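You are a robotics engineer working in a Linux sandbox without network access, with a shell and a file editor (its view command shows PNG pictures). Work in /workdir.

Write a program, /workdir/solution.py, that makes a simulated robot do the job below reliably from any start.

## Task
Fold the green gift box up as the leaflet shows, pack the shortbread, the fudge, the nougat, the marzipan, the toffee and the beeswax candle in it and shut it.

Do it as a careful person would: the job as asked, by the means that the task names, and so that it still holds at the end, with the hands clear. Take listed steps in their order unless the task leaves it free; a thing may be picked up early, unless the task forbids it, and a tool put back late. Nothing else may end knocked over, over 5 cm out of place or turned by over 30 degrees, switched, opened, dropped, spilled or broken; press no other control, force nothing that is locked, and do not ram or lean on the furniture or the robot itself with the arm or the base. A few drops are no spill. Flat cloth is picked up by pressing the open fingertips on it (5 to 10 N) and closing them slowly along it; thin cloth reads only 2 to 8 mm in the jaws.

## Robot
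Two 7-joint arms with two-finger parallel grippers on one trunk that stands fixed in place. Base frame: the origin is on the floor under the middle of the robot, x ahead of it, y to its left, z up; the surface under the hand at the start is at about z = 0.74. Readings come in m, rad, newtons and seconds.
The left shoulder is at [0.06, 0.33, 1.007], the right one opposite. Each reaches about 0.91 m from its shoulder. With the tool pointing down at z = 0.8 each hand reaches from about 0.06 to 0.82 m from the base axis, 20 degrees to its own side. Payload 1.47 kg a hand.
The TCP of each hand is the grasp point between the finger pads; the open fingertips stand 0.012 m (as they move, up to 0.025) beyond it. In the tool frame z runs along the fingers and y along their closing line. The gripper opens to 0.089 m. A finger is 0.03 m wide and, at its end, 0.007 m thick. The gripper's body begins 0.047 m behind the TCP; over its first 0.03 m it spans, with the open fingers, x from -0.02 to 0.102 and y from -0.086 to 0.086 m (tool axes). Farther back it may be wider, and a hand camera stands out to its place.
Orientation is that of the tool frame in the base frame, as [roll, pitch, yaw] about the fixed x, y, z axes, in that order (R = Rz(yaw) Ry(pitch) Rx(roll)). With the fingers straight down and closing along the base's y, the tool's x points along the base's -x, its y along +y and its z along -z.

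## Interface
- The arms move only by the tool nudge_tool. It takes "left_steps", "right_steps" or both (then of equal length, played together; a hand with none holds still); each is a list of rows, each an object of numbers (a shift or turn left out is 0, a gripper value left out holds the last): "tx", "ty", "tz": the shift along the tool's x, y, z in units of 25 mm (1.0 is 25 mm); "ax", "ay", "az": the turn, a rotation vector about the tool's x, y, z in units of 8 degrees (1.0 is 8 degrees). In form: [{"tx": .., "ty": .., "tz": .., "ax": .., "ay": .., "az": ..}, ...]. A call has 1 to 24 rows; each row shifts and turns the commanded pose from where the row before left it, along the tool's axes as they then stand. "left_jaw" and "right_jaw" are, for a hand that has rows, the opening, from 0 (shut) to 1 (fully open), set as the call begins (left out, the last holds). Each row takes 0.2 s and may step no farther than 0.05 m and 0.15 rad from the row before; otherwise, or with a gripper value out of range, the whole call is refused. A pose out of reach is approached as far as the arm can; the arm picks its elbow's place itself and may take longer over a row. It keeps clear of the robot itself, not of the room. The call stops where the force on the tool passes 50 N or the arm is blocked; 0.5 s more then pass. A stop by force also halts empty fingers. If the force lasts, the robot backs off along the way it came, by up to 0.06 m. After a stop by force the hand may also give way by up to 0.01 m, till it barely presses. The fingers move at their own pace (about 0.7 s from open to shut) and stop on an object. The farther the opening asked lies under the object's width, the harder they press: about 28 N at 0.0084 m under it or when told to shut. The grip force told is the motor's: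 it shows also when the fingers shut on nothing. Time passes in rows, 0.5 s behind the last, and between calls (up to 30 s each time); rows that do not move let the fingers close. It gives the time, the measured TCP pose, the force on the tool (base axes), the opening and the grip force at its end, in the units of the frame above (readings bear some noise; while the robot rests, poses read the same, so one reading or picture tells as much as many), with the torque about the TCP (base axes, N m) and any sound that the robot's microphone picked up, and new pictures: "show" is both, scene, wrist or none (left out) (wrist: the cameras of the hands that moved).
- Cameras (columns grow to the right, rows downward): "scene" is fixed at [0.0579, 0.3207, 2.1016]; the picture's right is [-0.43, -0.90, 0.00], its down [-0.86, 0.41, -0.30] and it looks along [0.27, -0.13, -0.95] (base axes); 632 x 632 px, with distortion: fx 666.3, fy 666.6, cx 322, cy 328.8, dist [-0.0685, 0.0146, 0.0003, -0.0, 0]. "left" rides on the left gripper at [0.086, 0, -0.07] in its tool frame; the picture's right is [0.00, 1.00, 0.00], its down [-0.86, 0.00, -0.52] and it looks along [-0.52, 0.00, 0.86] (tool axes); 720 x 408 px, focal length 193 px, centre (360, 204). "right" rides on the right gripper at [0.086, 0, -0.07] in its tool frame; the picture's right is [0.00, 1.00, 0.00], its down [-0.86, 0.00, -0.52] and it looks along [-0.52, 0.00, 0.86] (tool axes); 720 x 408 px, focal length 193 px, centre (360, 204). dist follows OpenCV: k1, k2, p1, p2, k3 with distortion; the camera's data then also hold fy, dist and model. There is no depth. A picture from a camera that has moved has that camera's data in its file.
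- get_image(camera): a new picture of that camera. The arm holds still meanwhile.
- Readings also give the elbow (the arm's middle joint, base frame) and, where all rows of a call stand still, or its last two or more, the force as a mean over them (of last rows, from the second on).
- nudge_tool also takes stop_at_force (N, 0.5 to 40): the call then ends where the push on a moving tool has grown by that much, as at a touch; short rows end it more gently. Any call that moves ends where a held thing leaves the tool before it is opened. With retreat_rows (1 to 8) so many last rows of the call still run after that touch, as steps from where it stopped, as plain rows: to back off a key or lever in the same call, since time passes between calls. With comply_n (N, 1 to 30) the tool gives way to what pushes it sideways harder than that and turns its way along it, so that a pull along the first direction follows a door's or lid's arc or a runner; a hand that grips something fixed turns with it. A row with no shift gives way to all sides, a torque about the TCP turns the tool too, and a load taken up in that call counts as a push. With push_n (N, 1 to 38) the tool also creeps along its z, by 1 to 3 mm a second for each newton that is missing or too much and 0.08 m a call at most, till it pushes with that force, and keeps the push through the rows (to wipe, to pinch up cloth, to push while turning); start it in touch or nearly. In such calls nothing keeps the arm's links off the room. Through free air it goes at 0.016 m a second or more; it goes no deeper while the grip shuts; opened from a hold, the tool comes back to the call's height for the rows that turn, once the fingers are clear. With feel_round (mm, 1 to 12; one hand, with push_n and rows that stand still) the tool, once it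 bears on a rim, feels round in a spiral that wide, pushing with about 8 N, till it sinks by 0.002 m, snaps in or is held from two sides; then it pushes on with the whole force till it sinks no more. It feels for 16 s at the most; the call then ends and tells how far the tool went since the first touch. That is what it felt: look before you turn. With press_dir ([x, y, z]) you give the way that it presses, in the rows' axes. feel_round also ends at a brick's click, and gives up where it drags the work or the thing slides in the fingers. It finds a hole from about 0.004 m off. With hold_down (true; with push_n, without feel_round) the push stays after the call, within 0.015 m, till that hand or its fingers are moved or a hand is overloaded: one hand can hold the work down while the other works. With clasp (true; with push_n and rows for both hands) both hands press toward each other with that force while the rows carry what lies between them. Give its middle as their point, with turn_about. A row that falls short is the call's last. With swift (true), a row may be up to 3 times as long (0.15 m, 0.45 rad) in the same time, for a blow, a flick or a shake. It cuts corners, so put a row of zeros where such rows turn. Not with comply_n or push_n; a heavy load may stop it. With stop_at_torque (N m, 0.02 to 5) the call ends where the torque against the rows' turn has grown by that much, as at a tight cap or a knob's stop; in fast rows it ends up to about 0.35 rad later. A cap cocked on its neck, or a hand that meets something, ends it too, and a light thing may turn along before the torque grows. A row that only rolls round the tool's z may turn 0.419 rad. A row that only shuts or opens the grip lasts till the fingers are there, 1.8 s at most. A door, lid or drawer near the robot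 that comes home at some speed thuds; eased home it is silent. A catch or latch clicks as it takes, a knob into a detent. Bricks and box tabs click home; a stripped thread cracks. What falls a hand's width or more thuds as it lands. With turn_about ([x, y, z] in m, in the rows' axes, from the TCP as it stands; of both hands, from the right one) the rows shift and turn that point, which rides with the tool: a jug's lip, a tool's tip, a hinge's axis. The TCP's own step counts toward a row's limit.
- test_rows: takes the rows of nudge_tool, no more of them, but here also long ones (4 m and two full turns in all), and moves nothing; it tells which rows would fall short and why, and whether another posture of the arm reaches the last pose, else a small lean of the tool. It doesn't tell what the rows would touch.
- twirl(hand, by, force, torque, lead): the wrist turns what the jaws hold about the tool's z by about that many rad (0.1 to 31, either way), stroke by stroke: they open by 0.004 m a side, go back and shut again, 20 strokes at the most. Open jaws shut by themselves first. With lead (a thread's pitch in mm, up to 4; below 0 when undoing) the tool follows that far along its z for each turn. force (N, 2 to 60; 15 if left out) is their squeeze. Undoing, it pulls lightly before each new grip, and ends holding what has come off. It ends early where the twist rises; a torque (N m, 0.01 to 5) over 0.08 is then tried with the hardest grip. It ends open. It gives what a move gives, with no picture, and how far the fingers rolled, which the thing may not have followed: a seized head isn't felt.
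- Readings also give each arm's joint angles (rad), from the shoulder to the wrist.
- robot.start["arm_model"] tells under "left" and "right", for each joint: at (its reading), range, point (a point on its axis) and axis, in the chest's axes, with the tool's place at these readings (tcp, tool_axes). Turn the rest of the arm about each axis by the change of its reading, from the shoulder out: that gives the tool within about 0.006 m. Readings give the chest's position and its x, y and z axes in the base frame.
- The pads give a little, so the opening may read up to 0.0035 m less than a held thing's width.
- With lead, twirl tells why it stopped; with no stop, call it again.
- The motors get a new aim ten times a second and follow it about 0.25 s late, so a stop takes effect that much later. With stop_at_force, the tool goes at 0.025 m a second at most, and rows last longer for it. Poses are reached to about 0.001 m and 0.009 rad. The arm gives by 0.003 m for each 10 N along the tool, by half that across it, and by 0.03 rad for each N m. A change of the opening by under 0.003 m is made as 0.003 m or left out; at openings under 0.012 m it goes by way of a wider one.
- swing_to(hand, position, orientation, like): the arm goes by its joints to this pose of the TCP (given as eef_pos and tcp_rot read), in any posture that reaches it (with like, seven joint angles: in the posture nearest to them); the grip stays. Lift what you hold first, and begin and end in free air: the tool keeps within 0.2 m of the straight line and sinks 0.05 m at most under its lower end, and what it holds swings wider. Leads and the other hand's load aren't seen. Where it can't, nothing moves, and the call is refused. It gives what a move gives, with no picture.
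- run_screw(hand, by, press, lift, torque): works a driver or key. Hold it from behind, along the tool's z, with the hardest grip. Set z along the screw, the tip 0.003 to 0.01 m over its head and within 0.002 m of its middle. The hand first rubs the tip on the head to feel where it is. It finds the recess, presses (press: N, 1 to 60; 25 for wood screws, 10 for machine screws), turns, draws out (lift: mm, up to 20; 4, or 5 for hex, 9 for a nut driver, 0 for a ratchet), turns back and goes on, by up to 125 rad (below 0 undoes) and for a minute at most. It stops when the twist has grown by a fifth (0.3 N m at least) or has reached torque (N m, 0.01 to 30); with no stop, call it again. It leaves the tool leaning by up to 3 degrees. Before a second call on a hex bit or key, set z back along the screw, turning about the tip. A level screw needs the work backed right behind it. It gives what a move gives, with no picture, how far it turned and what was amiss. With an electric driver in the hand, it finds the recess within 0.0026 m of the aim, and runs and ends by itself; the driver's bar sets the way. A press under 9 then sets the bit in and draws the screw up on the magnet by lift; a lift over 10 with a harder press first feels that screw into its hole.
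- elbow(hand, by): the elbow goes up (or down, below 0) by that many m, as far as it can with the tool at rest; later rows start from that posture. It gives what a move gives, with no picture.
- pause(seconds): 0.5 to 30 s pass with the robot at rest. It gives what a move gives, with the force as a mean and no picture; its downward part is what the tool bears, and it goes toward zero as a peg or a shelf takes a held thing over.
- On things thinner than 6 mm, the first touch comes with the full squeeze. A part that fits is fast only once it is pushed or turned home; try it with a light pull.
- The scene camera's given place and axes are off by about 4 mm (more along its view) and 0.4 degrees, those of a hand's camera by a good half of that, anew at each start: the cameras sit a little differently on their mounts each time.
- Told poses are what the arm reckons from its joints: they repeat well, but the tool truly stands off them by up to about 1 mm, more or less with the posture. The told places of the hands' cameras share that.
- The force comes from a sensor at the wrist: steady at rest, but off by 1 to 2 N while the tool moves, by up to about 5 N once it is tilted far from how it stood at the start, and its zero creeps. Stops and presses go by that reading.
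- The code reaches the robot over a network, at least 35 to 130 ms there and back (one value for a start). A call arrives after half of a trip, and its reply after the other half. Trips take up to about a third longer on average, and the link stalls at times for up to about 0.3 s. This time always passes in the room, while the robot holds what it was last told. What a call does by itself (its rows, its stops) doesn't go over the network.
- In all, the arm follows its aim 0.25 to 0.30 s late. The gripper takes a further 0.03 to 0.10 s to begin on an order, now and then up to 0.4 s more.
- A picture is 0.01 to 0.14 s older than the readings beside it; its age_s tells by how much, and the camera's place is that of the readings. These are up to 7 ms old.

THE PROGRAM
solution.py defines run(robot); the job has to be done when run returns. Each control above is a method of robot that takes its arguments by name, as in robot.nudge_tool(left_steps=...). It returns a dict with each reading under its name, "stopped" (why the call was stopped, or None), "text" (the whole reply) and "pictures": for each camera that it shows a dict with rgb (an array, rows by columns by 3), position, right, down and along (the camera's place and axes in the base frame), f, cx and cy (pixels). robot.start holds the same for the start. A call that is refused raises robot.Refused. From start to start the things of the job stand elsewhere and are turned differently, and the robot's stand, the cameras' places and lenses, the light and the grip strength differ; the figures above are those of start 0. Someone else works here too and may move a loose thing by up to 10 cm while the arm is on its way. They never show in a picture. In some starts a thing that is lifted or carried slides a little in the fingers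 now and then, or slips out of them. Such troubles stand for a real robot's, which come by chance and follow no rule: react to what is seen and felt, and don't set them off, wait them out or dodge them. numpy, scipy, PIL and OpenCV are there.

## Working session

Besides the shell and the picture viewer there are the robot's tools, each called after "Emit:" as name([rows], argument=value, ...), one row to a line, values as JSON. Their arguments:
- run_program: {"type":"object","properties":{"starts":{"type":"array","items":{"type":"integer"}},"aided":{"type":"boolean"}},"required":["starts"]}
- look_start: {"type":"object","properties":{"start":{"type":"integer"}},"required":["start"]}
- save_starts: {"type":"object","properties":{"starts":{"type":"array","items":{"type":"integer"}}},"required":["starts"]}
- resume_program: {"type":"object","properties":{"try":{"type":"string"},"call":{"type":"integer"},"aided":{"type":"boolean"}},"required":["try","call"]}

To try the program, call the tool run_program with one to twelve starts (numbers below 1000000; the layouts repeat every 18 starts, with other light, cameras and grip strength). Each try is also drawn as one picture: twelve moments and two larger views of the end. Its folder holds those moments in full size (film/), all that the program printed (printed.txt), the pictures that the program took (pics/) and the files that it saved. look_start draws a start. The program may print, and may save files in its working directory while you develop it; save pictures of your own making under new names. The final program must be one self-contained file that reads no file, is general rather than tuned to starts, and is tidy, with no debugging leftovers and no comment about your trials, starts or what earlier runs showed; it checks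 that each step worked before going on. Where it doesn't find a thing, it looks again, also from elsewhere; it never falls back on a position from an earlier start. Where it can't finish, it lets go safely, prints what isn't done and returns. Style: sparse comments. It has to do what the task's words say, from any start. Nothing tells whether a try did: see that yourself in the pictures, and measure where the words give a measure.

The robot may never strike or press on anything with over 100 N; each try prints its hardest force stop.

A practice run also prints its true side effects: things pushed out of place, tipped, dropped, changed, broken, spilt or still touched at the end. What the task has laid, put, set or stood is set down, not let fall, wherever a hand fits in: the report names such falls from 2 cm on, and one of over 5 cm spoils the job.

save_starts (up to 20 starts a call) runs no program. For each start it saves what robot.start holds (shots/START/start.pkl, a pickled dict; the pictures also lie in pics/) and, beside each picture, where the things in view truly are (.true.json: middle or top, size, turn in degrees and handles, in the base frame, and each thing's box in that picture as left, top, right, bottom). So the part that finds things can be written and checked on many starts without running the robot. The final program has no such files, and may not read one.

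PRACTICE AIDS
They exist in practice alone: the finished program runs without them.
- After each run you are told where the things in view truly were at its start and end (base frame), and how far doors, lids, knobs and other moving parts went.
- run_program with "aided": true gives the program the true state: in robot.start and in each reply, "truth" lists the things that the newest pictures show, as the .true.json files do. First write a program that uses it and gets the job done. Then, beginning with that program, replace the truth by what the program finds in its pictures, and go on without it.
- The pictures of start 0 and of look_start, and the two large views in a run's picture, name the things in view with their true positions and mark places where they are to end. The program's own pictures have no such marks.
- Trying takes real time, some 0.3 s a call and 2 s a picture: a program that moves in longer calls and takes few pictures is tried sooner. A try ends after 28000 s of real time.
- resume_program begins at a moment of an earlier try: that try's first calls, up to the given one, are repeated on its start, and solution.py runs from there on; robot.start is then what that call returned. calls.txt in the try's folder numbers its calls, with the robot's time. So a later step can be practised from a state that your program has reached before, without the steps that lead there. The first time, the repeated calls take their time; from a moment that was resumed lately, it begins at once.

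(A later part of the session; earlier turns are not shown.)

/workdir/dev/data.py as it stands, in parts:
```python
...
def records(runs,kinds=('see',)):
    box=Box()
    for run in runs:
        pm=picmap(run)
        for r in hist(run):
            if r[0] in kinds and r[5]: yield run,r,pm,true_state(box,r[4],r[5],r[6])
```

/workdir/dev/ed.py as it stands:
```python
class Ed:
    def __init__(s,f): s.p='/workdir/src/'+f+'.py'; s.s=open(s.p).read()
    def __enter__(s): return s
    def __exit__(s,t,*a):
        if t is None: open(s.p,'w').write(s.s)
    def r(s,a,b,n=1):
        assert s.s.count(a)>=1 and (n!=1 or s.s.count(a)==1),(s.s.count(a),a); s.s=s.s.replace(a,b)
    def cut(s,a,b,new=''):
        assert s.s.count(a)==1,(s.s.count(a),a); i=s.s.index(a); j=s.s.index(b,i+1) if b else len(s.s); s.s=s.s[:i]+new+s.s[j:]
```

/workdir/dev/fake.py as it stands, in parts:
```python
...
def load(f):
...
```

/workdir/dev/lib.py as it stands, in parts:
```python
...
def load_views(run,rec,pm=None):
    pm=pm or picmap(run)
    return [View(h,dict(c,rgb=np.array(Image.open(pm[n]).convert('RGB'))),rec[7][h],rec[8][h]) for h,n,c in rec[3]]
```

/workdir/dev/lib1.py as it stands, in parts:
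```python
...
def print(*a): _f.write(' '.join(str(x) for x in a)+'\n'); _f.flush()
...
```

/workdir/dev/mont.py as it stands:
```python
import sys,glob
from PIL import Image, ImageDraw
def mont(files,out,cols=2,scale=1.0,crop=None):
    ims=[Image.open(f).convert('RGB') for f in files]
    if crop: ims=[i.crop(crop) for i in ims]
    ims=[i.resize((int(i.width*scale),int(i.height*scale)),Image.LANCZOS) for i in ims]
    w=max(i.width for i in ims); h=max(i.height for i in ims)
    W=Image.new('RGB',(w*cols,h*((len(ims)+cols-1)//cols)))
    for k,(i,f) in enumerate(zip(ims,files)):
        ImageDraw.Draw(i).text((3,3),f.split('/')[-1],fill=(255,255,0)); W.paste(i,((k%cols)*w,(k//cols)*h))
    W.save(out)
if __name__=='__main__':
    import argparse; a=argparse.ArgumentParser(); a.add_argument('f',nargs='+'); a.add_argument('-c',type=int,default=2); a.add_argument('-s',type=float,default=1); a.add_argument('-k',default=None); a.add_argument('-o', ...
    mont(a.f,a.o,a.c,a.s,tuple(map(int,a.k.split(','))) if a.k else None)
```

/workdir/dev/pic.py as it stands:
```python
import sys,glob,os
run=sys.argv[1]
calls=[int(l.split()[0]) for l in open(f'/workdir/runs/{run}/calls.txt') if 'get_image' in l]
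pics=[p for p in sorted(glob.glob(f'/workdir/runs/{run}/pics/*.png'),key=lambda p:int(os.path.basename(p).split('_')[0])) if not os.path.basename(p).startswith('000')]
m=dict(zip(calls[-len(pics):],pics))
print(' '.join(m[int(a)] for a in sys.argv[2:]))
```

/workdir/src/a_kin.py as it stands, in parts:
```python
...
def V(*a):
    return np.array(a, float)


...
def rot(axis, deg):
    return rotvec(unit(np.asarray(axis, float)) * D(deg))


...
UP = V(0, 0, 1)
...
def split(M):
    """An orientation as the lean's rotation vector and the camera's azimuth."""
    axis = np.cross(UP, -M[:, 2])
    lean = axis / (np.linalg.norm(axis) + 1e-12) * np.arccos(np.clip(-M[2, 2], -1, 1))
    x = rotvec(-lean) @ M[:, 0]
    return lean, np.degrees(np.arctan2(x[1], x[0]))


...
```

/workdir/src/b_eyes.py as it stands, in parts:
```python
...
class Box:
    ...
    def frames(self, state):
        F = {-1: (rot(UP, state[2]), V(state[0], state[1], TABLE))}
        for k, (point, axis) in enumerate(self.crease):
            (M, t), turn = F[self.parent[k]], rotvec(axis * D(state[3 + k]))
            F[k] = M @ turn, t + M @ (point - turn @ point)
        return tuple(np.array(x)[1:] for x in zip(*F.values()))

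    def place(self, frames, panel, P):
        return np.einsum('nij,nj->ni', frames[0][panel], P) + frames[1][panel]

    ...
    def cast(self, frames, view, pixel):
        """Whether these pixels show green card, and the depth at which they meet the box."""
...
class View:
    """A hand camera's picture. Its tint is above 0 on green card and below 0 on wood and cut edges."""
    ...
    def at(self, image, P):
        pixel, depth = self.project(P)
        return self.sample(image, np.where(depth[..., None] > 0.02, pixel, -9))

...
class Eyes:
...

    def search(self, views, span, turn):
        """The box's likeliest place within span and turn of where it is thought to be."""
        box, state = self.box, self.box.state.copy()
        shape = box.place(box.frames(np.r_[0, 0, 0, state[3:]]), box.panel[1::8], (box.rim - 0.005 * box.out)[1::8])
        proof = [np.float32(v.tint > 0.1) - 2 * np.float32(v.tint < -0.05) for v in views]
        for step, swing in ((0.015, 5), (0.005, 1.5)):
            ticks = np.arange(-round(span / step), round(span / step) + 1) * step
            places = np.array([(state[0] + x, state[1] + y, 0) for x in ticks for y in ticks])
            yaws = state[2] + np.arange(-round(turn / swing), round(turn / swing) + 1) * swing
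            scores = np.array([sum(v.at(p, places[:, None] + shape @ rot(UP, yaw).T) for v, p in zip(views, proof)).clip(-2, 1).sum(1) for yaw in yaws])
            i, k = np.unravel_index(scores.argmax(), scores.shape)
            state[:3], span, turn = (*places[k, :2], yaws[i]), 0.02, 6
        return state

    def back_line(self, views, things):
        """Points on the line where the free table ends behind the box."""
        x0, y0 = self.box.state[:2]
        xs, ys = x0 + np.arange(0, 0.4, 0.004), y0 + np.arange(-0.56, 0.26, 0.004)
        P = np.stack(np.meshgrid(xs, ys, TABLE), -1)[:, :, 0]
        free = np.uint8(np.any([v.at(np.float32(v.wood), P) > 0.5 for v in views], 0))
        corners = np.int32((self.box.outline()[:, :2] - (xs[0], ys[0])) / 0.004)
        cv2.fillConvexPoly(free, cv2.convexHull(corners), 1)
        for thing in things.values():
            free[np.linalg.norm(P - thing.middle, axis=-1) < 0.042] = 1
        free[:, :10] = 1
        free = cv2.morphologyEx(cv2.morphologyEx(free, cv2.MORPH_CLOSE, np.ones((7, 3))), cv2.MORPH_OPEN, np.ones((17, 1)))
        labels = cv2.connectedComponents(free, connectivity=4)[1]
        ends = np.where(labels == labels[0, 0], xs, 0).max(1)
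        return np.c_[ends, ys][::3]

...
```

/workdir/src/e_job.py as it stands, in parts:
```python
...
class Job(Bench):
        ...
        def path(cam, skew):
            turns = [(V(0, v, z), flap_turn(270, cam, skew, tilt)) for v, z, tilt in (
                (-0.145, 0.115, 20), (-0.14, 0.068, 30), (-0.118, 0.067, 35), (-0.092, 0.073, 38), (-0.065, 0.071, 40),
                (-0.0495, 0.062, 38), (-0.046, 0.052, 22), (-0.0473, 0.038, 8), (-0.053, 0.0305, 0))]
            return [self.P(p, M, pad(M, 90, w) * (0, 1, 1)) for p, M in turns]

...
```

```bash
cd /workdir; cp -r src /tmp/src_039; cat > dev/sum.sh <<'E'
for d in runs/$1_start*; do echo "== $d $(grep -c RETRY $d/log.txt) retries"; awk '/^STEP/{s=$0} /RETRY|FAILED|stopped:|GAP|straighten|resync/{print "  " substr(s,6,40) " :: " substr($0,1,110)}' $d/log.txt | uniq -c; done
E
sh dev/sum.sh 039; cat runs/039_start0/log.txt | cut -c1-200
```

```text
== runs/039_start0 0 retries
      1    :: straighten right [ 1.16  0.71 -0.38  1.27  0.26  1.21  1.74]
      1    :: FAILED the flat box is not found
== runs/039_start10 3 retries
      1   folding an ear (1,) :: straighten right [-0.81 -0.48  1.86  2.3   0.51  0.66  2.2 ]
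      1   locking the front wall () :: RETRY
      1   locking the front wall () :: resync [2.  0.8 0.1] [-0.004 -0.001  0.005]
      1   locking the front wall () :: straighten right [ 1.64  0.22 -0.56  2.18 -0.1   0.66  1.08]
      1   creasing the back wall () :: straighten left [-0.03 -0.4  -0.51  2.43 -0.22  1.08  0.82]
      1   packing the shortbread ('shortbread',) :: resync [-2.  -0.4  2.5] [-0.004 -0.001 -0.005]
      1   packing the shortbread ('shortbread',) :: straighten right [ 0.7  -0.34 -0.52  2.76 -0.26  0.69  1.26]
      1   packing the fudge ('fudge',) :: RETRY
      1   packing the toffee ('toffee',) :: RETRY
      1   packing the beeswax candle ('beeswax can :: resync [ 0.  -0.8 -1.9] [0.    0.002 0.   ]
== runs/039_start11 6 retries
      1   folding the near side ('near side',) :: straighten right [ 0.82  0.94 -0.35  0.86  0.28  1.38  2.56]
      1   creasing the back wall () :: straighten left [-0.2  -0.38 -0.36  2.44 -0.15  1.06  0.76]
      1   folding the near wing ('near wing',) :: resync [ 1.8  0.  -1.2] [-0.002  0.003 -0.007]
      2   folding the near wing ('near wing',) ::    stopped: stopped in row 3 (right hand): the held thing left the tool; the commanded pose is now the measure
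      1   folding the near wing ('near wing',) ::    stopped: stopped in row 4 (right hand): the held thing left the tool; the commanded pose is now the measure
      1   folding the near wing ('near wing',) :: RETRY
      2   folding the near wing ('near wing',) ::    stopped: stopped in row 3 (right hand): the held thing left the tool; the commanded pose is now the measure
      1   setting the tray down () :: resync [ 0.5 -0.8 -1.9] [-0.001 -0.001  0.001]
      1   packing the shortbread ('shortbread',) :: straighten right [ 0.53  0.21 -0.33  2.2   0.09  0.75  0.63]
      1   packing the toffee ('toffee',) ::    stopped: stopped in row 2 (right hand): the force on the tool changed by as much as was asked; the commande
      1   packing the toffee ('toffee',) :: RETRY
      1   packing the toffee ('toffee',) :: straighten right [ 0.52  0.55 -0.42  1.7   0.26  0.96  2.63]
      1   packing the toffee ('toffee',) ::    stopped: stopped in row 2 (right hand): the force on the tool changed by as much as was asked; the commande
      1   packing the toffee ('toffee',) :: RETRY
      1   packing the toffee ('toffee',) ::    stopped: stopped in row 3 (right hand): the force on the tool changed by as much as was asked; the commande
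      1   packing the toffee ('toffee',) :: RETRY
      1   packing the toffee ('toffee',) ::    stopped: stopped in row 2 (right hand): the force on the tool changed by as much as was asked; the commande
      1   packing the toffee ('toffee',) :: RETRY
      1   packing the toffee ('toffee',) ::    stopped: stopped in row 3 (right hand): the force on the tool changed by as much as was asked; the commande
      1   packing the toffee ('toffee',) :: RETRY
      1   packing the toffee ('toffee',) :: FAILED five tries did not work
== runs/039_start14 7 retries
      1   folding an ear (-1,) ::    stopped: stopped in row 11 (right hand): the force on the tool passed its limit at 50 N (the readings are f
      1   folding an ear (-1,) :: RETRY
      1   creasing the inner wall ('inner wall',) :: resync [-1.9  1.2  0.7] [-0.     0.007  0.003]
      1   locking the front wall () :: RETRY
      1   creasing the back wall () :: straighten left [-0.19 -0.38 -0.37  2.45 -0.16  1.05  0.77]
      1   packing the shortbread ('shortbread',) :: straighten right [ 1.04  0.41 -0.39  1.8   0.2   0.96  2.04]
      1   packing the shortbread ('shortbread',) ::    stopped: stopped in row 7 (right hand): the force on the tool changed by as much as was asked; the commande
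      1   packing the shortbread ('shortbread',) :: RETRY
      1   packing the shortbread ('shortbread',) ::    stopped: stopped in row 4 (right hand): the held thing left the tool; the commanded pose is now the measure
      1   packing the shortbread ('shortbread',) :: RETRY
      1   packing the shortbread ('shortbread',) ::    stopped: stopped in row 6 (right hand): the held thing left the tool; the commanded pose is now the measure
      3   packing the shortbread ('shortbread',) :: RETRY
      1   packing the shortbread ('shortbread',) :: FAILED five tries did not work
== runs/039_start15 3 retries
      1   locking the front wall () ::    stopped: stopped in row 4 (right hand): the held thing left the tool; the commanded pose is now the measure
      1   creasing the back wall () :: straighten left [-0.17 -0.38 -0.39  2.44 -0.16  1.06  0.78]
      1   folding the tuck ('tuck',) :: resync [ 1.9 -0.3 -0.6] [ 0.002  0.004 -0.   ]
      1   packing the shortbread ('shortbread',) :: straighten right [ 1.04  0.2  -0.43  2.09  0.11  0.87  2.04]
      1   packing the fudge ('fudge',) :: straighten right [ 0.92 -0.31 -0.39  2.76 -0.18  0.68 -0.11]
      1   packing the nougat ('nougat',) :: straighten right [ 0.5  -0.31 -0.42  2.75 -0.2   0.69  0.04]
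      3   packing the marzipan ('marzipan',) :: RETRY
      1   packing the beeswax candle ('beeswax can :: straighten right [ 1.16  0.5  -0.6   1.82  0.34  0.93  1.92]
== runs/039_start16 1 retries
      1   raising the front wall () :: resync [-1.3  0.8 -4.3] [0.    0.009 0.002]
      1   locking the front wall () :: RETRY
      1   locking the front wall () :: resync [-0.9  1.4 -2. ] [-0.008 -0.003 -0.002]
      1   folding the near wing ('near wing',) :: resync [1.3 1.6 0.4] [-0.002 -0.001  0.001]
      1   folding the tuck ('tuck',) :: resync [-0.   2.6 -0.5] [-0.002  0.001  0.007]
      1   packing the shortbread ('shortbread',) :: resync [-1.2 -1.2 -1.5] [ 0.007 -0.001 -0.002]
      1   packing the nougat ('nougat',) :: straighten right [ 1.01  0.85 -0.35  1.18  0.28  1.16  2.12]
      1   packing the marzipan ('marzipan',) ::    stopped: stopped in row 8 (right hand): the force on the tool changed by as much as was asked; the commande
== runs/039_start17 4 retries
      1   folding the near side ('near side',) :: straighten right [ 1.16  0.41 -0.33  1.72  0.15  1.04  1.73]
      1   folding an ear (-1,) :: resync [ 1.8  0.9 -0.4] [-0.     0.003  0.   ]
      1   raising the front wall () :: resync [-0.7  0.8 -2.4] [ 0.    -0.013  0.009]
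      1   locking the front wall () :: RETRY
      1   locking the front wall () ::    stopped: stopped in row 5 (right hand): the held thing left the tool; the commanded pose is now the measure
      1   locking the front wall () :: straighten right [ 1.58  0.34 -0.52  2.03 -0.01  0.7   0.98]
      1   creasing the back wall () :: straighten left [-0.07 -0.39 -0.48  2.43 -0.2   1.07  0.8 ]
      1   packing the shortbread ('shortbread',) :: straighten right [ 0.72 -0.19 -0.46  2.65 -0.13  0.66  1.64]
      2   packing the fudge ('fudge',) :: RETRY
      1   packing the fudge ('fudge',) ::    stopped: stopped in row 8 (right hand): the force on the tool changed by as much as was asked; the commande
      1   packing the marzipan ('marzipan',) ::    stopped: stopped in row 3 (right hand): the force on the tool changed by as much as was asked; the commande
      1   packing the marzipan ('marzipan',) :: RETRY
== runs/039_start2 1 retries
      1    :: resync [-0.1 -0.2  2.2] [0.001 0.002 0.003]
      1   folding an ear (1,) :: straighten right [ 1.46  0.24 -0.38  2.2  -0.09  0.62  2.57]
      1   locking the front wall () :: RETRY
      1   locking the front wall () :: straighten left [ 0.43 -0.38 -0.46  2.88  0.5   0.58  1.33]
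      1   locking the front wall () :: straighten right [ 1.55  0.28 -0.45  2.09 -0.08  0.68  1.01]
      1   setting the tray down () :: straighten left [-0.01 -0.3  -0.35  2.77  0.08  0.69 -0.23]
      1   packing the shortbread ('shortbread',) :: resync [-1.2 -1.3 -3.4] [-0.001  0.002 -0.005]
      1   packing the nougat ('nougat',) :: straighten right [ 1.21  0.55 -0.32  1.65  0.21  0.96  2.21]
      1   packing the toffee ('toffee',) :: straighten right [ 0.98  0.04 -0.53  2.42  0.04  0.69  1.98]
== runs/039_start4 0 retries
      1    :: resync [0.7 0.  2.2] [ 0.002  0.003 -0.   ]
      1   folding the near side ('near side',) :: straighten right [ 1.23  0.42 -0.36  1.71  0.16  1.04  1.77]
      1   folding an ear (1,) :: resync [1.8 1.  0.8] [-0.005 -0.004  0.   ]
      1   folding an ear (-1,) :: straighten left [ 0.12 -0.13 -0.44  2.62  0.53  0.81  0.92]
      1   folding an ear (1,) :: FAILED the arms cannot reach this fold
== runs/039_start5 6 retries
      1   locking the front wall () :: RETRY
      1   locking the front wall () :: resync [ 1.   0.5 -2.8] [ 0.005 -0.     0.001]
      1   folding the far wing ('far wing',) :: resync [ 1.7  0.2 -1.2] [ 0.    -0.001 -0.003]
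      1   folding the tuck ('tuck',) ::    stopped: stopped in row 10 (right hand): the arm was blocked; the commanded pose is now the measured one
      1   folding the tuck ('tuck',) :: RETRY
      1   folding the tuck ('tuck',) :: resync [1.2 1.  2.2] [ 0.001  0.002 -0.006]
      1   folding the tuck ('tuck',) ::    stopped: stopped in row 10 (right hand): the arm was blocked; the commanded pose is now the measured one
      1   folding the tuck ('tuck',) :: RETRY
      1   folding the tuck ('tuck',) ::    stopped: stopped in row 1 (right hand): the arm was blocked; the commanded pose is now the measured one
      1   folding the tuck ('tuck',) :: RETRY
      1   folding the tuck ('tuck',) ::    stopped: stopped in row 1 (right hand): the arm was blocked; the commanded pose is now the measured one
      1   folding the tuck ('tuck',) :: RETRY
      1   folding the tuck ('tuck',) ::    stopped: stopped in row 10 (right hand): the arm was blocked; the commanded pose is now the measured one
      1   folding the tuck ('tuck',) :: RETRY
      1   folding the tuck ('tuck',) :: FAILED five tries did not work
== runs/039_start6 3 retries
      1   folding an ear (1,) :: resync [2.  0.2 1.2] [-0.002 -0.002 -0.001]
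      1   creasing the inner wall ('inner wall',) :: straighten left [ 0.62  0.43 -0.36  1.88  0.35  0.99  1.83]
      1   locking the front wall () :: RETRY
      1   folding the tuck ('tuck',) :: resync [ 1.6  0.9 -1.5] [ 0.005 -0.002  0.002]
      1   packing the shortbread ('shortbread',) :: resync [-2.2 -0.3  1.1] [ 0.001  0.005 -0.002]
      2   packing the shortbread ('shortbread',) :: RETRY
      1   packing the shortbread ('shortbread',) :: straighten right [ 0.78 -0.2  -0.41  2.66 -0.13  0.67 -0.01]
      1   packing the shortbread ('shortbread',) ::    stopped: stopped in row 8 (right hand): the force on the tool changed by as much as was asked; the commande
      1   packing the nougat ('nougat',) ::    stopped: stopped in row 8 (right hand): the force on the tool changed by as much as was asked; the commande
== runs/039_start9 7 retries
      1   folding the near side ('near side',) :: RETRY
      1   folding an ear (-1,) :: resync [2.2 0.3 0.3] [-0.003 -0.003  0.005]
      1   locking the front wall () :: RETRY
      1   folding the tuck ('tuck',) :: resync [-0.9  0.6 -2.1] [-0.001 -0.004  0.003]
      1   setting the tray down () :: resync [1.9 0.7 0.4] [ 0.002 -0.    -0.   ]
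      1   packing the nougat ('nougat',) :: straighten right [ 0.8   0.33 -0.38  2.05  0.16  0.8   1.09]
      1   packing the marzipan ('marzipan',) :: resync [0.1 0.1 2.7] [-0.002 -0.003  0.007]
      5   packing the marzipan ('marzipan',) :: RETRY
      1   packing the marzipan ('marzipan',) :: FAILED five tries did not work
thing shortbread Sighting(score=0.8621414303779602, middle=array([0.557, 0.051, 0.74 ]), yaw=np.float64(14.0))
thing fudge Sighting(score=0.7321705222129822, middle=array([ 0.411, -0.018,  0.74 ]), yaw=np.float64(126.0))
thing nougat Sighting(score=0.7236961126327515, middle=array([0.353, 0.065, 0.74 ]), yaw=np.float64(158.0))
thing marzipan Sighting(score=0.7057082056999207, middle=array([ 0.367, -0.116,  0.74 ]), yaw=np.float64(146.0))
thing toffee Sighting(score=0.7722417116165161, middle=array([ 0.464, -0.153,  0.74 ]), yaw=0)
thing beeswax candle Sighting(score=0.8130587339401245, middle=array([ 0.5  , -0.042,  0.74 ]), yaw=0)
arrange left score 1.00 cost 0.00 0 moves 1 -177.0
arrange right score 1.00 cost 0.00 0 moves 1 -87.0
arrange left score 1.00 cost 0.00 0 moves 1 103.0
arrange right score 1.00 cost 0.00 0 moves 1 -7.0
#15 see survey t=38.8 agree=[ 50. 555.] d=[0. 0. 0.] err [ 39.5  12.  -38.9] 
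straighten right [ 1.16  0.71 -0.38  1.27  0.26  1.21  1.74]
arrange left score 1.00 cost 0.00 0 moves 1 175.0
arrange right score 1.00 cost 0.04 0 moves 1 -65.0
arrange left score 1.00 cost 0.00 0 moves 1 95.0
arrange right score 1.00 cost 0.00 0 moves 1 -15.0
#24 see survey t=53.0 agree=[ 54. 525.] d=[0. 0. 0.] err [ 42.5   9.4 -46.3] 
arrange left score 1.00 cost 0.00 0 moves 1 -178.0
arrange right score 1.00 cost 0.04 0 moves 1 -58.0
arrange left score 1.00 cost 0.00 0 moves 1 102.0
arrange right score 1.00 cost 0.00 0 moves 1 -8.0
#32 see survey t=65.8 agree=[ 52. 552.] d=[0. 0. 0.] err [ 39.5  13.6 -40.9] 
FAILED the flat box is not found
```

```bash
cd /workdir; ls runs/039_start0/pics | head -20; python dev/mont.py $(ls runs/039_start0/pics/*.png | grep -v scene | head -8) -c 2 -s 1.0
```

```text
000_left.json
000_left.png
000_right.json
000_right.png
000_scene.json
000_scene.png
006_left.json
006_left.png
007_right.json
007_right.png
012_left.json
012_left.png
013_right.json
013_right.png
019_left.json
019_left.png
020_right.json
020_right.png
026_left.json
026_left.png
```

View /workdir/pics/m.png

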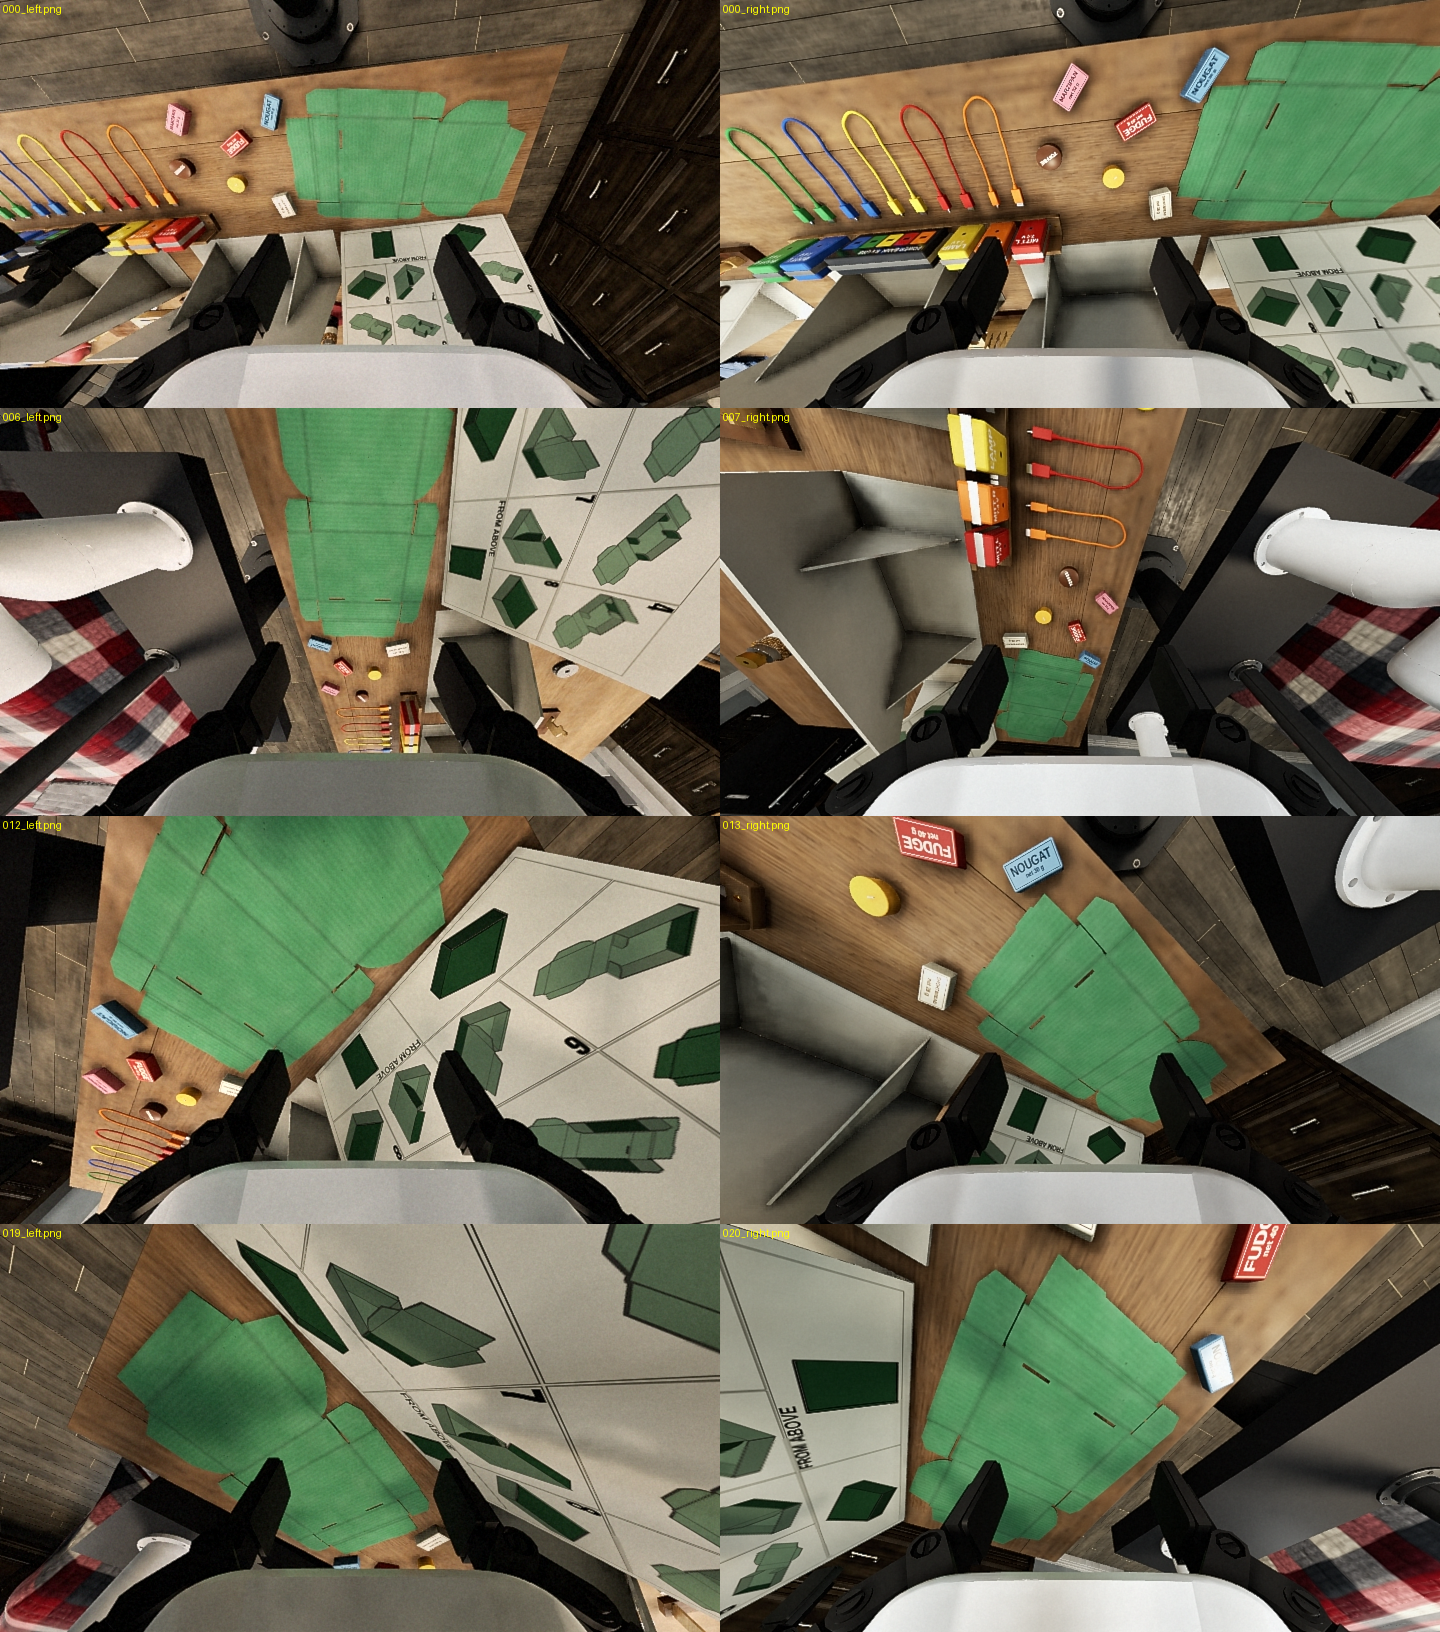

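```bash
cd /workdir; ls shots | wc -l; cat runs/039_start0/pics/006_left.json | head -c 600; echo; cat dev/tsee.py; cat dev/data.py
```

```text
18
{"position": [0.4608, 0.4056, 1.1397], "right": [1.0, 0.001, -0.0026], "down": [0.0022, -0.8567, 0.5159], "along": [-0.0017, -0.5159, -0.8567], "f": 193.0, "cx": 360.0, "cy": 204.0, "age_s": 0.11}
import sys; sys.path.insert(0,'/workdir/dev')
from data import *
import time
def short(n): return n if ' ' not in n else ''.join(w[0] for w in n.split()) + ('g' if 'wing' in n else '')
def one(run):
    out=[]; E=Eyes(start(0)); box=E.box
    for _,r,pm,x in records([run]):
        if r[2]=='survey' or r[1]>LIM.get(run,999): continue
        views=load_views(run,r,pm); E.mount=r[7]; prior=r[4].copy()
        for n in r[2]:
            if 'side' in n and len(r[2])==1:
                for e in(' front ear',' back ear'): prior[box.slot(n.split()[0]+e)]=-37
        box.state=prior; t=time.time(); st=E.track(prior,views,r[2]); e=st-x; ag=E.agreement(st,views).sum(1)
        ang=' '.join(f'{short(n)}={x[i]:.0f}({e[i]:+.0f})' for n in box.names for i in [box.slot(n)] if abs(e[i])>4.5 and (n in r[6] or n=='base'))
        out.append((run,r[1],r[2],ag,e[:3]*(1000,1000,1),ang,time.time()-t))
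    return out
LIM={'038_start8':150,'038_start1':140,'038_start7':165,'038_start12':165}
if __name__=='__main__':
    from multiprocessing import Pool
    runs=sys.argv[1:] or [f'038_start{i}' for i in(13,3,1,7,8,12)]
    with Pool(2) as p: R_=sum(p.map(one,runs,1),[])
    for r in R_:
        if np.abs(r[4][:2]).max()>2.2 or abs(r[4][2])>.8 or r[5] or r[3][0]<3*r[3][1]: print(r[0][4:],r[1],r[2],r[3].round(),r[4].round(1),r[5])
    e=np.array([r[4] for r in R_]); print(len(e),'rms',np.sqrt((np.clip(e,-5,5)**2).mean(0)),'t',np.mean([r[6] for r in R_]),'ratio',np.median([r[3][1]/r[3][0] for r in R_]))
from lib import *
def true_state(box,prior,TRUTH,FRESH):
    x=prior.copy(); b=TRUTH['green gift box']
    for n in box.names:
        if n in FRESH and (prior[box.slot(n)] or abs(TRUTH[n]['now'])>3): x[box.slot(n)]=TRUTH[n]['now']
    x[:3]=*b['centre'][:2],b['yaw']
    if b['tilt']>5:
        x[:2]-=HALF_V*(1-np.cos(D(b['tilt'])))*az(b['yaw']+90)[:2]; x[box.slot('base')]=b['tilt']; x[box.slot('back wall')]=0
    return x
def records(runs,kinds=('see',)):
    box=Box()
    for run in runs:
        pm=picmap(run)
        for r in hist(run):
            if r[0] in kinds and r[5]: yield run,r,pm,true_state(box,r[4],r[5],r[6])
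```

```bash
cd /workdir; export OMP_NUM_THREADS=1; cat > dev/tsearch.py <<'E'
import sys,json; sys.path.insert(0,'/workdir/dev')
from data import *
def search(self,views,span,turn,inset,neg,top):
    box, state = self.box, self.box.state.copy()
    proof = [np.float32(v.tint > 0.1) - neg * np.float32(v.tint < -0.05) for v in views]
    for step, swing, ins in ((0.015, 5, inset), (0.005, 1.5, 0.005)):
        shape = box.place(box.frames(np.r_[0, 0, 0, state[3:]]), box.panel[1::8], (box.rim - ins * box.out)[1::8])
        ticks = np.arange(-round(span / step), round(span / step) + 1) * step
        places = np.array([(state[0] + x, state[1] + y, 0) for x in ticks for y in ticks])
        yaws = state[2] + np.arange(-round(turn / swing), round(turn / swing) + 1) * swing
        scores = np.array([sum(v.at(p, places[:, None] + shape @ rot(UP, yaw).T) for v, p in zip(views, proof)).clip(-neg*top, top).sum(1) for yaw in yaws])
        i, k = np.unravel_index(scores.argmax(), scores.shape)
        state[:3], span, turn = (*places[k, :2], yaws[i]), 0.02, 6
    return state
VAR=[(0.005,2,1),(0.015,2,1),(0.015,1,1),(0.015,1,2),(0.015,2,9),(0.015,1,9)]
def fv(run,name,E):
    h=name.split('_')[1]; c=json.load(open(f'/workdir/runs/{run}/pics/{name}.json')); return h,dict(c,rgb=np.array(Image.open(f'/workdir/runs/{run}/pics/{name}.png').convert('RGB')))
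def one(run):
    rng=np.random.default_rng(1); out=[]
    names=[os.path.basename(p)[:-4] for p in sorted(glob.glob(f'/workdir/runs/{run}/pics/*.png')) if 'scene' not in p][:4]
    P=[fv(run,n,None) for n in names]; E=Eyes(dict(pictures=dict(P[:2]))); views=[View(h,p,np.zeros(6),E.gain[h]) for h,p in P]
    recs=list(records([run])); x=recs[0][3]; E.box.state[:3]=0.47,0.17,0
    out.append((run,'first',[np.abs((search(E,views,0.27,60,*v)-x)[:3]*(1000,1000,3)).max() for v in VAR]))
    for _,r,pm,x in recs[1::4]:
        views=load_views(run,r,pm); E.box.state=x.copy(); E.box.state[:3]+=rng.uniform(-1,1,3)*(.08,.08,20)
        out.append((run,r[1],[np.abs((search(E,views,0.14,35,*v)-x)[:3]*(1000,1000,3)).max() for v in VAR]))
    return out
if __name__=='__main__':
    from multiprocessing import Pool
    with Pool(2) as p: R_=sum(p.map(one,[os.path.basename(d) for d in glob.glob('/workdir/runs/039*')],1),[])
    for r in R_:
        if max(r[2])>15: print(r[0],r[1],np.round(r[2]))
    e=np.array([r[2] for r in R_]); print(len(e),(e>15).sum(0),np.median(e,0))
E
time python dev/tsearch.py
```

```text
039_start2 63 [63.  3.  3.  3.  3.  3.]
039_start16 77 [ 40.  40. 162.  35.  40.  35.]
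039_start16 246 [15. 60. 85. 30. 30. 30.]
039_start16 288 [16. 16. 16. 16. 16. 16.]
039_start15 76 [137. 157. 152.  65.  65.  65.]
039_start15 96 [ 69.  78. 141.  63.  63.  63.]
039_start15 119 [18.  7.  7. 11. 11. 11.]
039_start9 97 [124. 124. 124.  20. 120.  20.]
039_start9 309 [59.  9. 69.  9.  9.  9.]
039_start17 249 [ 3. 20. 20. 30. 20. 30.]
039_start17 290 [29.  8.  5. 21.  8. 21.]
039_start10 247 [  2.  15. 181.   4.   4.   4.]
039_start0 first [134.   2.   2.   2.   2.   3.]
039_start0 24 [161.   3.   3.   2.   3.   3.]
039_start14 83 [140. 135. 140.  40.  35.  40.]
039_start14 280 [ 74. 114.  74.   7.   7.   7.]
039_start11 88 [55. 10. 30. 30. 50. 30.]
039_start11 321 [21. 21. 21. 21. 21. 21.]
039_start5 80 [ 96.   2. 102.  35.   2.  35.]
039_start5 131 [21. 21.  7.  6.  6.  6.]
039_start5 250 [166.  95. 166.  90.  90.  90.]
039_start5 282 [24. 24. 24. 14. 24. 14.]
039_start5 304 [24. 24. 24. 14. 24. 14.]
039_start5 325 [21. 21. 21. 11. 16. 11.]
039_start6 78 [152. 140. 132.  35.  35.  35.]
039_start6 248 [167. 167. 167.  70.  65.  70.]
039_start6 289 [ 16.  16. 123.  16.   6.  16.]
039_start6 404 [30. 19.  6.  3.  3.  3.]
120 [26 20 21 16 16 16] [4.44  4.356 4.447 4.017 4.    4.   ]
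real	1m37.301s
user	2m38.325s
sys	0m20.980s
```

```bash
cd /workdir; export OMP_NUM_THREADS=1; python - <<'E'
import sys; sys.path.insert(0,'dev')
from ed import Ed
with Ed('b_eyes') as e:
    e.cut("    def search(self, views, span, turn):","    def back_line",'''    def search(self, views, span, turn):
        """The place, within span and turn of the present one, where the box covers the most green and the least wood."""
        box, proofs = self.box, []
        for view in views:
            tint = view.tint[::15, ::15].T
            proof = np.float32(tint > 0.1) - (tint < -0.05)
            proofs.append((view, 15 * np.argwhere(proof), proof[proof != 0]))

        def cover(state):
            frames = box.frames(state)
            return sum(proof @ box.cast(frames, view, pixel)[0] for view, pixel, proof in proofs)

        state, step = box.state, V(0.035, 0.035, 11)
        ticks = [range(-n, n + 1) for n in np.int32(np.round((span, span, turn) / step))]
        for _ in range(8):
            state = max((np.r_[state[:3] + step * k, state[3:]] for k in product(*ticks)), key=cover)
            step, ticks = 0.65 * step, [(0, -1, 1)] * 3
        return state

''')
s=open('dev/tsearch.py').read()
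s=s[:s.index('def search')]+"search=lambda E,v,s,t:E.search(v,s,t)\nVAR=[()]\n"+s[s.index('def fv'):]
open('dev/tsearch.py','w').write(s.replace('recs[1::4]','recs[1::2]'))
E
time python dev/tsearch.py
```

```text
039_start17 249 [23.]
039_start10 310 [157.]
039_start11 243 [48.]
221 [3] [2.293]
real	1m28.221s
user	2m43.306s
sys	0m0.374s
```

```bash
cd /workdir; for s in 2 5 6 9 10 11 14 15 16 17; do echo == $s; awk '/^STEP raising/{p=1} /^STEP creasing the back/{p=0} p' runs/039_start$s/log.txt | grep -v "hold\|press\| L t=\|w 0.016\|w 0.02 \|w 0.03 \|w 0.021 \|w 0.0125\|berth\|pinch\|arrange\|stopp\|  |" | sed 's/ n[sfb]e*=[^ ]*//g; s/ f[sfb]e*=[^ ]*//g; s/ t=[0-9.]*//' | awk '/ w 0 /{n++; if(n>2) next} /RETRY/{n=0} 1' | cut -c1-150 | grep -A12 "see ('front" | head -$([ $s = 2 ] && echo 30 || echo 9); done
```

```text
== 2
#128 see ('front wall', 'inner wall') agree=[172.  23.] d=[ 0.   0.3 -0.3] err [ 0.9 -0.8 -0.1] fw=46 wt=4(+4) iw=34
STEP locking the front wall ()
#131 see () agree=[223.  21.] d=[ 0.1 -0.4  0.3] err [ 1.  -1.1  0.2] fw=46 wt=4(+3) iw=34
#134 roll r p=[  0.1 -49.5  62.5] F=[ 0.2 -2.   2.4]  fw=91 iw=69 wt=8
#136 roll r p=[  0.5 -39.9  45.6] F=[-2.3  9.4 15.9]  fw=89 iw=95 wt=8
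#139 w 0.013 0.0257 23.3 r p=[  0.7 -64.2  41.4] F=[-8.1 -2.5 29.7]  
#141 w 0 0.0241 24.9 r p=[  0.7 -65.2  39.4] F=[-7.4 -2.4 27.7]  fw=90 iw=116 wt=14
#145 see ('front wall', 'inner wall') agree=[190.  27.] d=[ 0.4  0.2 -0.2] err [ 1.4 -0.9 -0. ] fw=51 wt=4(+17) iw=58(-15)
RETRY
#148 see () agree=[190.  21.] d=[-0.1 -0.5  0.2] err [ 1.3 -0.4  0.2] fw=51 wt=4(+18) iw=58(-14)
#151 roll r p=[  0.8 -48.9  62.7] F=[ 0.4 -0.9  1.8]  fw=86 iw=77 wt=6
#153 roll r p=[  0.3 -48.2  36.7] F=[-1.7  1.8  8.9]  fw=90 iw=115 wt=14
#156 w 0.013 0.0208 20.3 r p=[  0.6 -66.8  29.9] F=[-3.6  2.3 13.5]  
#158 w 0 0.0172 19.4 r p=[  0.5 -68.3  27.6] F=[-2.6  2.7 11. ]  fw=90 iw=125 wt=33
#162 w 0 0.0109 22.3 r p=[-46.6 -71.5  12.8] F=[ 3.3 -0.5  2.9]  fw=91 iw=124 wt=54
#166 see () agree=[139.  21.] d=[-6.6 -2.2 -0.2] err [-0.3 -0.6 -0. ] fw=90 wt=53 iw=120
straighten left [ 0.43 -0.38 -0.46  2.88  0.5   0.58  1.33]
#187 see ('front wall', 'inner wall') agree=[200.  15.] d=[ 0.9  0.5 -0.3] err [ 0.6 -1.2 -0.3] fw=89 wt=82(+4) iw=97
straighten right [ 1.55  0.28 -0.45  2.09 -0.08  0.68  1.01]
#192 see () agree=[158.  20.] d=[ 0.5 -0.4  0.2] err [ 1.1 -1.6 -0.1] fw=89 wt=82(+4) iw=97
#199 see () agree=[197.  12.] d=[ 0.3 -1.4 -0.2] err [ 0.3 -2.  -0.2] fw=90 wt=80(+5) iw=98(-4)
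== 5
#138 see ('front wall', 'inner wall') agree=[179.  32.] d=[ 0.   0.7 -0.2] err [ 1.5  0.6 -0.5] fw=46 wt=7 iw=32
STEP locking the front wall ()
#141 see () agree=[227.  24.] d=[ 0.1 -0.8  0.3] err [ 1.6 -0.2 -0.3] fw=46 wt=7 iw=32
#144 roll r p=[  0.9 -48.8  62.5] F=[-0.5 -1.   2.2]  fw=91 iw=64 wt=12
#146 roll r p=[  2.2 -41.2  46.4] F=[-3.   7.8 14.7]  fw=89 iw=94 wt=11
#149 w 0.013 0.0243 21.7 r p=[  2.7 -65.8  39.9] F=[-6.9 -0.5 22. ]  
#151 w 0 0.0224 22.6 r p=[  3.1 -66.5  38.5] F=[-6.   0.1 20.8]  fw=90 iw=116 wt=18
#155 see ('front wall', 'inner wall') agree=[196.  31.] d=[-0.3  0.8 -0.2] err [ 1.3  0.5 -0.5] fw=51 wt=7(+14) iw=60(-11)
RETRY
== 6
#137 see ('front wall', 'inner wall') agree=[176.  29.] d=[-0.2 -0.7  0.1] err [0.7 0.6 0.2] fw=47 wt=6 iw=29
STEP locking the front wall ()
#140 see () agree=[233.  27.] d=[0.5 0.7 0. ] err [1.2 1.3 0.2] fw=47 wt=6 iw=29
#143 roll r p=[  0.1 -48.7  63.4] F=[-0.6 -2.2  3. ]  fw=91 iw=65 wt=11
#145 roll r p=[  0.8 -41.8  44.4] F=[-0.3  7.9 12.6]  fw=89 iw=94 wt=11
#148 w 0.013 0.0241 23.1 r p=[  0.9 -66.8  42.2] F=[-9.3 -6.4 29.4]  
#150 w 0 0.0227 25.4 r p=[  1.1 -67.5  40.8] F=[-9.1 -5.3 27.5]  fw=91 iw=115 wt=14
#154 see ('front wall', 'inner wall') agree=[205.  38.] d=[-0.5 -0.7 -0. ] err [0.6 0.6 0.2] fw=51 wt=6(+16) iw=59(-12)
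RETRY
== 9
#172 see ('front wall', 'inner wall') agree=[183.  22.] d=[ 0.2 -0.2  0.1] err [-0.   0.8 -0.2] fw=47 wt=2(+4) iw=34(-3)
STEP locking the front wall ()
#175 see () agree=[234.  20.] d=[0.2 0.1 0. ] err [ 0.2  0.9 -0.1] fw=47 wt=2(+4) iw=34
#178 roll r p=[  0.8 -48.8  62.8] F=[ 0.2 -2.4  2.8]  fw=91 iw=68 wt=6
#180 roll r p=[  1.4 -41.1  45.1] F=[-1.   7.1 12.8]  fw=90 iw=96 wt=8
#183 w 0.013 0.0244 22.6 r p=[  2.  -66.4  40.1] F=[-8.1 -3.9 23.4]  
#185 w 0 0.0229 22.9 r p=[  2.2 -67.2  38.8] F=[-7.4 -2.7 22.8]  fw=90 iw=118 wt=13
#189 see ('front wall', 'inner wall') agree=[189.  29.] d=[ 0.2 -0.4  0. ] err [ 0.4  0.4 -0.1] fw=52(-4) wt=2(+19) iw=62(-15)
RETRY
== 10
#135 see ('front wall', 'inner wall') agree=[171.  35.] d=[-0.5 -0.8 -0.1] err [ 1.  -0.1 -0.3] fw=47 wt=6 iw=30
STEP locking the front wall ()
#138 see () agree=[237.  35.] d=[0.4 0.5 0. ] err [ 1.4  0.4 -0.3] fw=47 wt=6 iw=30
#141 roll r p=[ -0.6 -49.3  61.5] F=[ 0.  -2.1  0.9]  fw=91 iw=67 wt=12
#143 roll r p=[ -0.4 -40.6  43.7] F=[-1.5  9.  14. ]  fw=89 iw=96 wt=11
#146 w 0.013 0.0252 17.9 r p=[ -0.3 -65.6  38.6] F=[-8.4 -4.1 29.5]  
#148 w 0 0.0229 17.1 r p=[ -0.1 -66.9  35. ] F=[-6.7 -2.9 25.3]  fw=90 iw=116 wt=25
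#152 see ('front wall', 'inner wall') agree=[185.  43.] d=[ 0.1 -1.1  0.1] err [ 1.5 -0.7 -0.2] fw=51 wt=10(+6) iw=59
RETRY
== 11
#147 see ('front wall', 'inner wall') agree=[178.  22.] d=[-0.2 -0.7  0.1] err [ 0.7  1.1 -0.5] fw=47 wt=5 iw=30
STEP locking the front wall ()
#150 see () agree=[224.  27.] d=[0.5 1.  0.1] err [ 1.2  2.1 -0.4] fw=47 wt=5 iw=30
#153 roll r p=[  1.3 -50.5  63.2] F=[-1.2 -2.7  4.3]  fw=92 iw=66 wt=10
#155 roll r p=[  1.8 -41.5  43.7] F=[ 1.7  9.  12.6]  fw=89 iw=95 wt=10
#158 w 0.013 0.0221 22.1 r p=[  2.9 -68.5  39. ] F=[-7.2 -2.9 23.5]  
#160 w 0 0.0203 23.9 r p=[  3.1 -69.9  37.1] F=[-8.  -3.8 23.1]  fw=90 iw=119 wt=23
#164 w 0 0.0096 28.0 r p=[-44.4 -74.7  14. ] F=[ 5.3 -1.1  3. ]  fw=91 iw=122 wt=57
#168 see () agree=[142.  20.] d=[-8.3 -3.3 -0.9] err [-0.1 -0.1 -0.3] fw=90 wt=53 iw=120
== 14
#149 see ('front wall', 'inner wall') agree=[179.  21.] d=[ 0.  -0.5  0. ] err [ 1.1 -0.4  0. ] fw=46 wt=6 iw=31
STEP locking the front wall ()
#152 see () agree=[248.  19.] d=[0.  0.8 0.1] err [1.2 0.4 0.1] fw=46 wt=6 iw=31
#155 roll r p=[ -0.3 -49.2  63.3] F=[ 0.2 -1.   2. ]  fw=91 iw=66 wt=11
#157 roll r p=[ -0.5 -41.5  45.3] F=[-2.6  6.9 14.6]  fw=89 iw=97 wt=11
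#160 w 0.013 0.0257 22.8 r p=[  0.  -66.1  37.9] F=[-8.1 -3.5 24.5]  
#162 w 0 0.0238 22.8 r p=[ -0.  -67.7  35.9] F=[-7.3 -3.  22.6]  fw=90 iw=118 wt=20
#166 see ('front wall', 'inner wall') agree=[188.  34.] d=[ 0.3 -1.1  0.1] err [ 1.5 -0.7  0.2] fw=51 wt=7(+8) iw=61(-4)
RETRY
== 15
#126 see ('front wall', 'inner wall') agree=[194.  45.] d=[-0.3 -0.2 -0.2] err [0.6 0.5 0.1] fw=46 wt=6 iw=30
STEP locking the front wall ()
#129 see () agree=[249.  43.] d=[-0.2 -0.1  0.1] err [0.5 0.4 0.2] fw=46 wt=6 iw=30
#132 roll r p=[  1.4 -50.2  62.4] F=[-0.4 -2.   1.8]  fw=91 iw=64 wt=11
#134 roll r p=[  1.7 -39.6  42.9] F=[ 0.  10.8 13.1]  fw=89 iw=91 wt=10
#137 w 0.013 0.0216 18.5 r p=[  1.7 -66.6  42.4] F=[-11.3  -8.1  35.3]  
#139 w 0 0.0204 24.9 r p=[  1.9 -67.5  41.1] F=[-10.6  -5.9  34.5]  fw=91 iw=114 wt=20
#143 w 0 0.0096 22.6 r p=[-45.5 -73.2  12.9] F=[ 4.1 -1.7  2.7]  fw=91 iw=122 wt=57
#148 see () agree=[153.  14.] d=[-10.   -1.7  -0.6] err [ 0.5  0.7 -0.4] fw=90 wt=53 iw=120
== 16
#136 see ('front wall', 'inner wall') agree=[175.  30.] d=[ 0.5 -0.  -0. ] err [ 1.3  0.1 -0.3] fw=46 wt=5(+3) iw=36(-3)
STEP locking the front wall ()
#139 see () agree=[205.  25.] d=[-0.1  0.   0.1] err [ 1.2  0.1 -0.2] fw=46 wt=5(+4) iw=36
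#142 roll r p=[ -0.1 -49.5  63. ] F=[-0.3 -0.9  1.8]  fw=91 iw=67 wt=9
#144 roll r p=[  0.2 -42.7  46.2] F=[-1.6  6.4 14.1]  fw=89 iw=97 wt=10
#147 w 0.013 0.0239 23.0 r p=[  1.1 -67.1  38.5] F=[-6.8 -2.2 21.2]  
#149 w 0 0.022 23.6 r p=[  1.1 -68.1  37.1] F=[-6.6 -2.3 20.7]  fw=90 iw=121 wt=18
#153 see ('front wall', 'inner wall') agree=[191.  35.] d=[ 0.4 -0.5 -0. ] err [ 1.6 -0.4 -0.2] fw=51 wt=6(+9) iw=62(-6)
RETRY
== 17
#137 see ('front wall', 'inner wall') agree=[183.  47.] d=[ 0.1 -0.2 -0. ] err [1.  0.9 0.4] fw=46 wt=3 iw=35(-3)
STEP locking the front wall ()
#140 see () agree=[235.  48.] d=[0.4 0.4 0.1] err [1.5 1.2 0.5] fw=46 wt=3(+4) iw=35
#143 roll r p=[  1.4 -49.7  63.4] F=[ 0.  -1.5  1.4]  fw=90 iw=69 wt=7
#145 roll r p=[  0.2 -41.4  46. ] F=[-1.6  7.2 16.5]  fw=90 iw=97 wt=9
#148 w 0.013 0.0278 23.0 r p=[  0.6 -65.2  38.6] F=[-6.5 -2.4 24.9]  
#150 w 0 0.0259 23.6 r p=[  0.7 -66.4  36.5] F=[-5.  -1.5 23.1]  fw=90 iw=118 wt=15
#154 see ('front wall', 'inner wall') agree=[200.  46.] d=[-0.1 -0.5 -0.1] err [0.3 0.7 0.4] fw=51(-3) wt=4(+18) iw=58(-14)
RETRY
```

```bash
cd /workdir; grep -h "^#13[4-9] \|^#14[01] \|^#15[1-8] " runs/039_start2/log.txt | cut -c1-200; python dev/mont.py $(python dev/pic.py 039_start2 134 136 141 151 153 158) -c 2 -k 160,100,560,400 -s 2
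```

```text
#134 roll t=223.8 r p=[  0.1 -49.5  62.5] F=[ 0.2 -2.   2.4]  fbe=84 ffe=92 fw=91 iw=69 nbe=83 nfe=92 wt=8
#136 roll t=226.0 r p=[  0.5 -39.9  45.6] F=[-2.3  9.4 15.9]  fbe=84 ffe=89 fw=89 iw=95 nbe=83 nfe=89 wt=8
#137 w 0.03 0.0343 13.3 t=227.3 r p=[  0.6 -60.1  44.2] F=[-8.1 -0.9 25.1]  
#138 w 0.021 0.0271 16.2 t=228.5 r p=[  0.6 -63.6  43.5] F=[-10.7  -4.9  30.9]  
#139 w 0.013 0.0257 23.3 t=229.7 r p=[  0.7 -64.2  41.4] F=[-8.1 -2.5 29.7]  
#141 w 0 0.0241 24.9 t=230.9 r p=[  0.7 -65.2  39.4] F=[-7.4 -2.4 27.7]  fbe=84 ffe=90 fw=90 iw=116 nbe=83 nfe=90 wt=14
#151 roll t=242.3 r p=[  0.8 -48.9  62.7] F=[ 0.4 -0.9  1.8]  fbe=84 ffe=89 fw=86 iw=77 nbe=83 nfe=89 wt=6
#153 roll t=243.9 r p=[  0.3 -48.2  36.7] F=[-1.7  1.8  8.9]  fbe=84 ffe=90 fw=90 iw=115 nbe=83 nfe=90 wt=14
#154 w 0.03 0.0307 1.8 t=245.2 r p=[  0.4 -64.   33.6] F=[-1.8  2.7 10.3]  
#155 w 0.021 0.0257 11.4 t=246.4 r p=[  0.5 -64.6  32.2] F=[-3.   2.7 13.7]  
#156 w 0.013 0.0208 20.3 t=248.2 r p=[  0.6 -66.8  29.9] F=[-3.6  2.3 13.5]  
#158 w 0 0.0172 19.4 t=249.4 r p=[  0.5 -68.3  27.6] F=[-2.6  2.7 11. ]  fbe=84 ffe=90 fw=90 iw=125 nbe=83 nfe=90 wt=33
```

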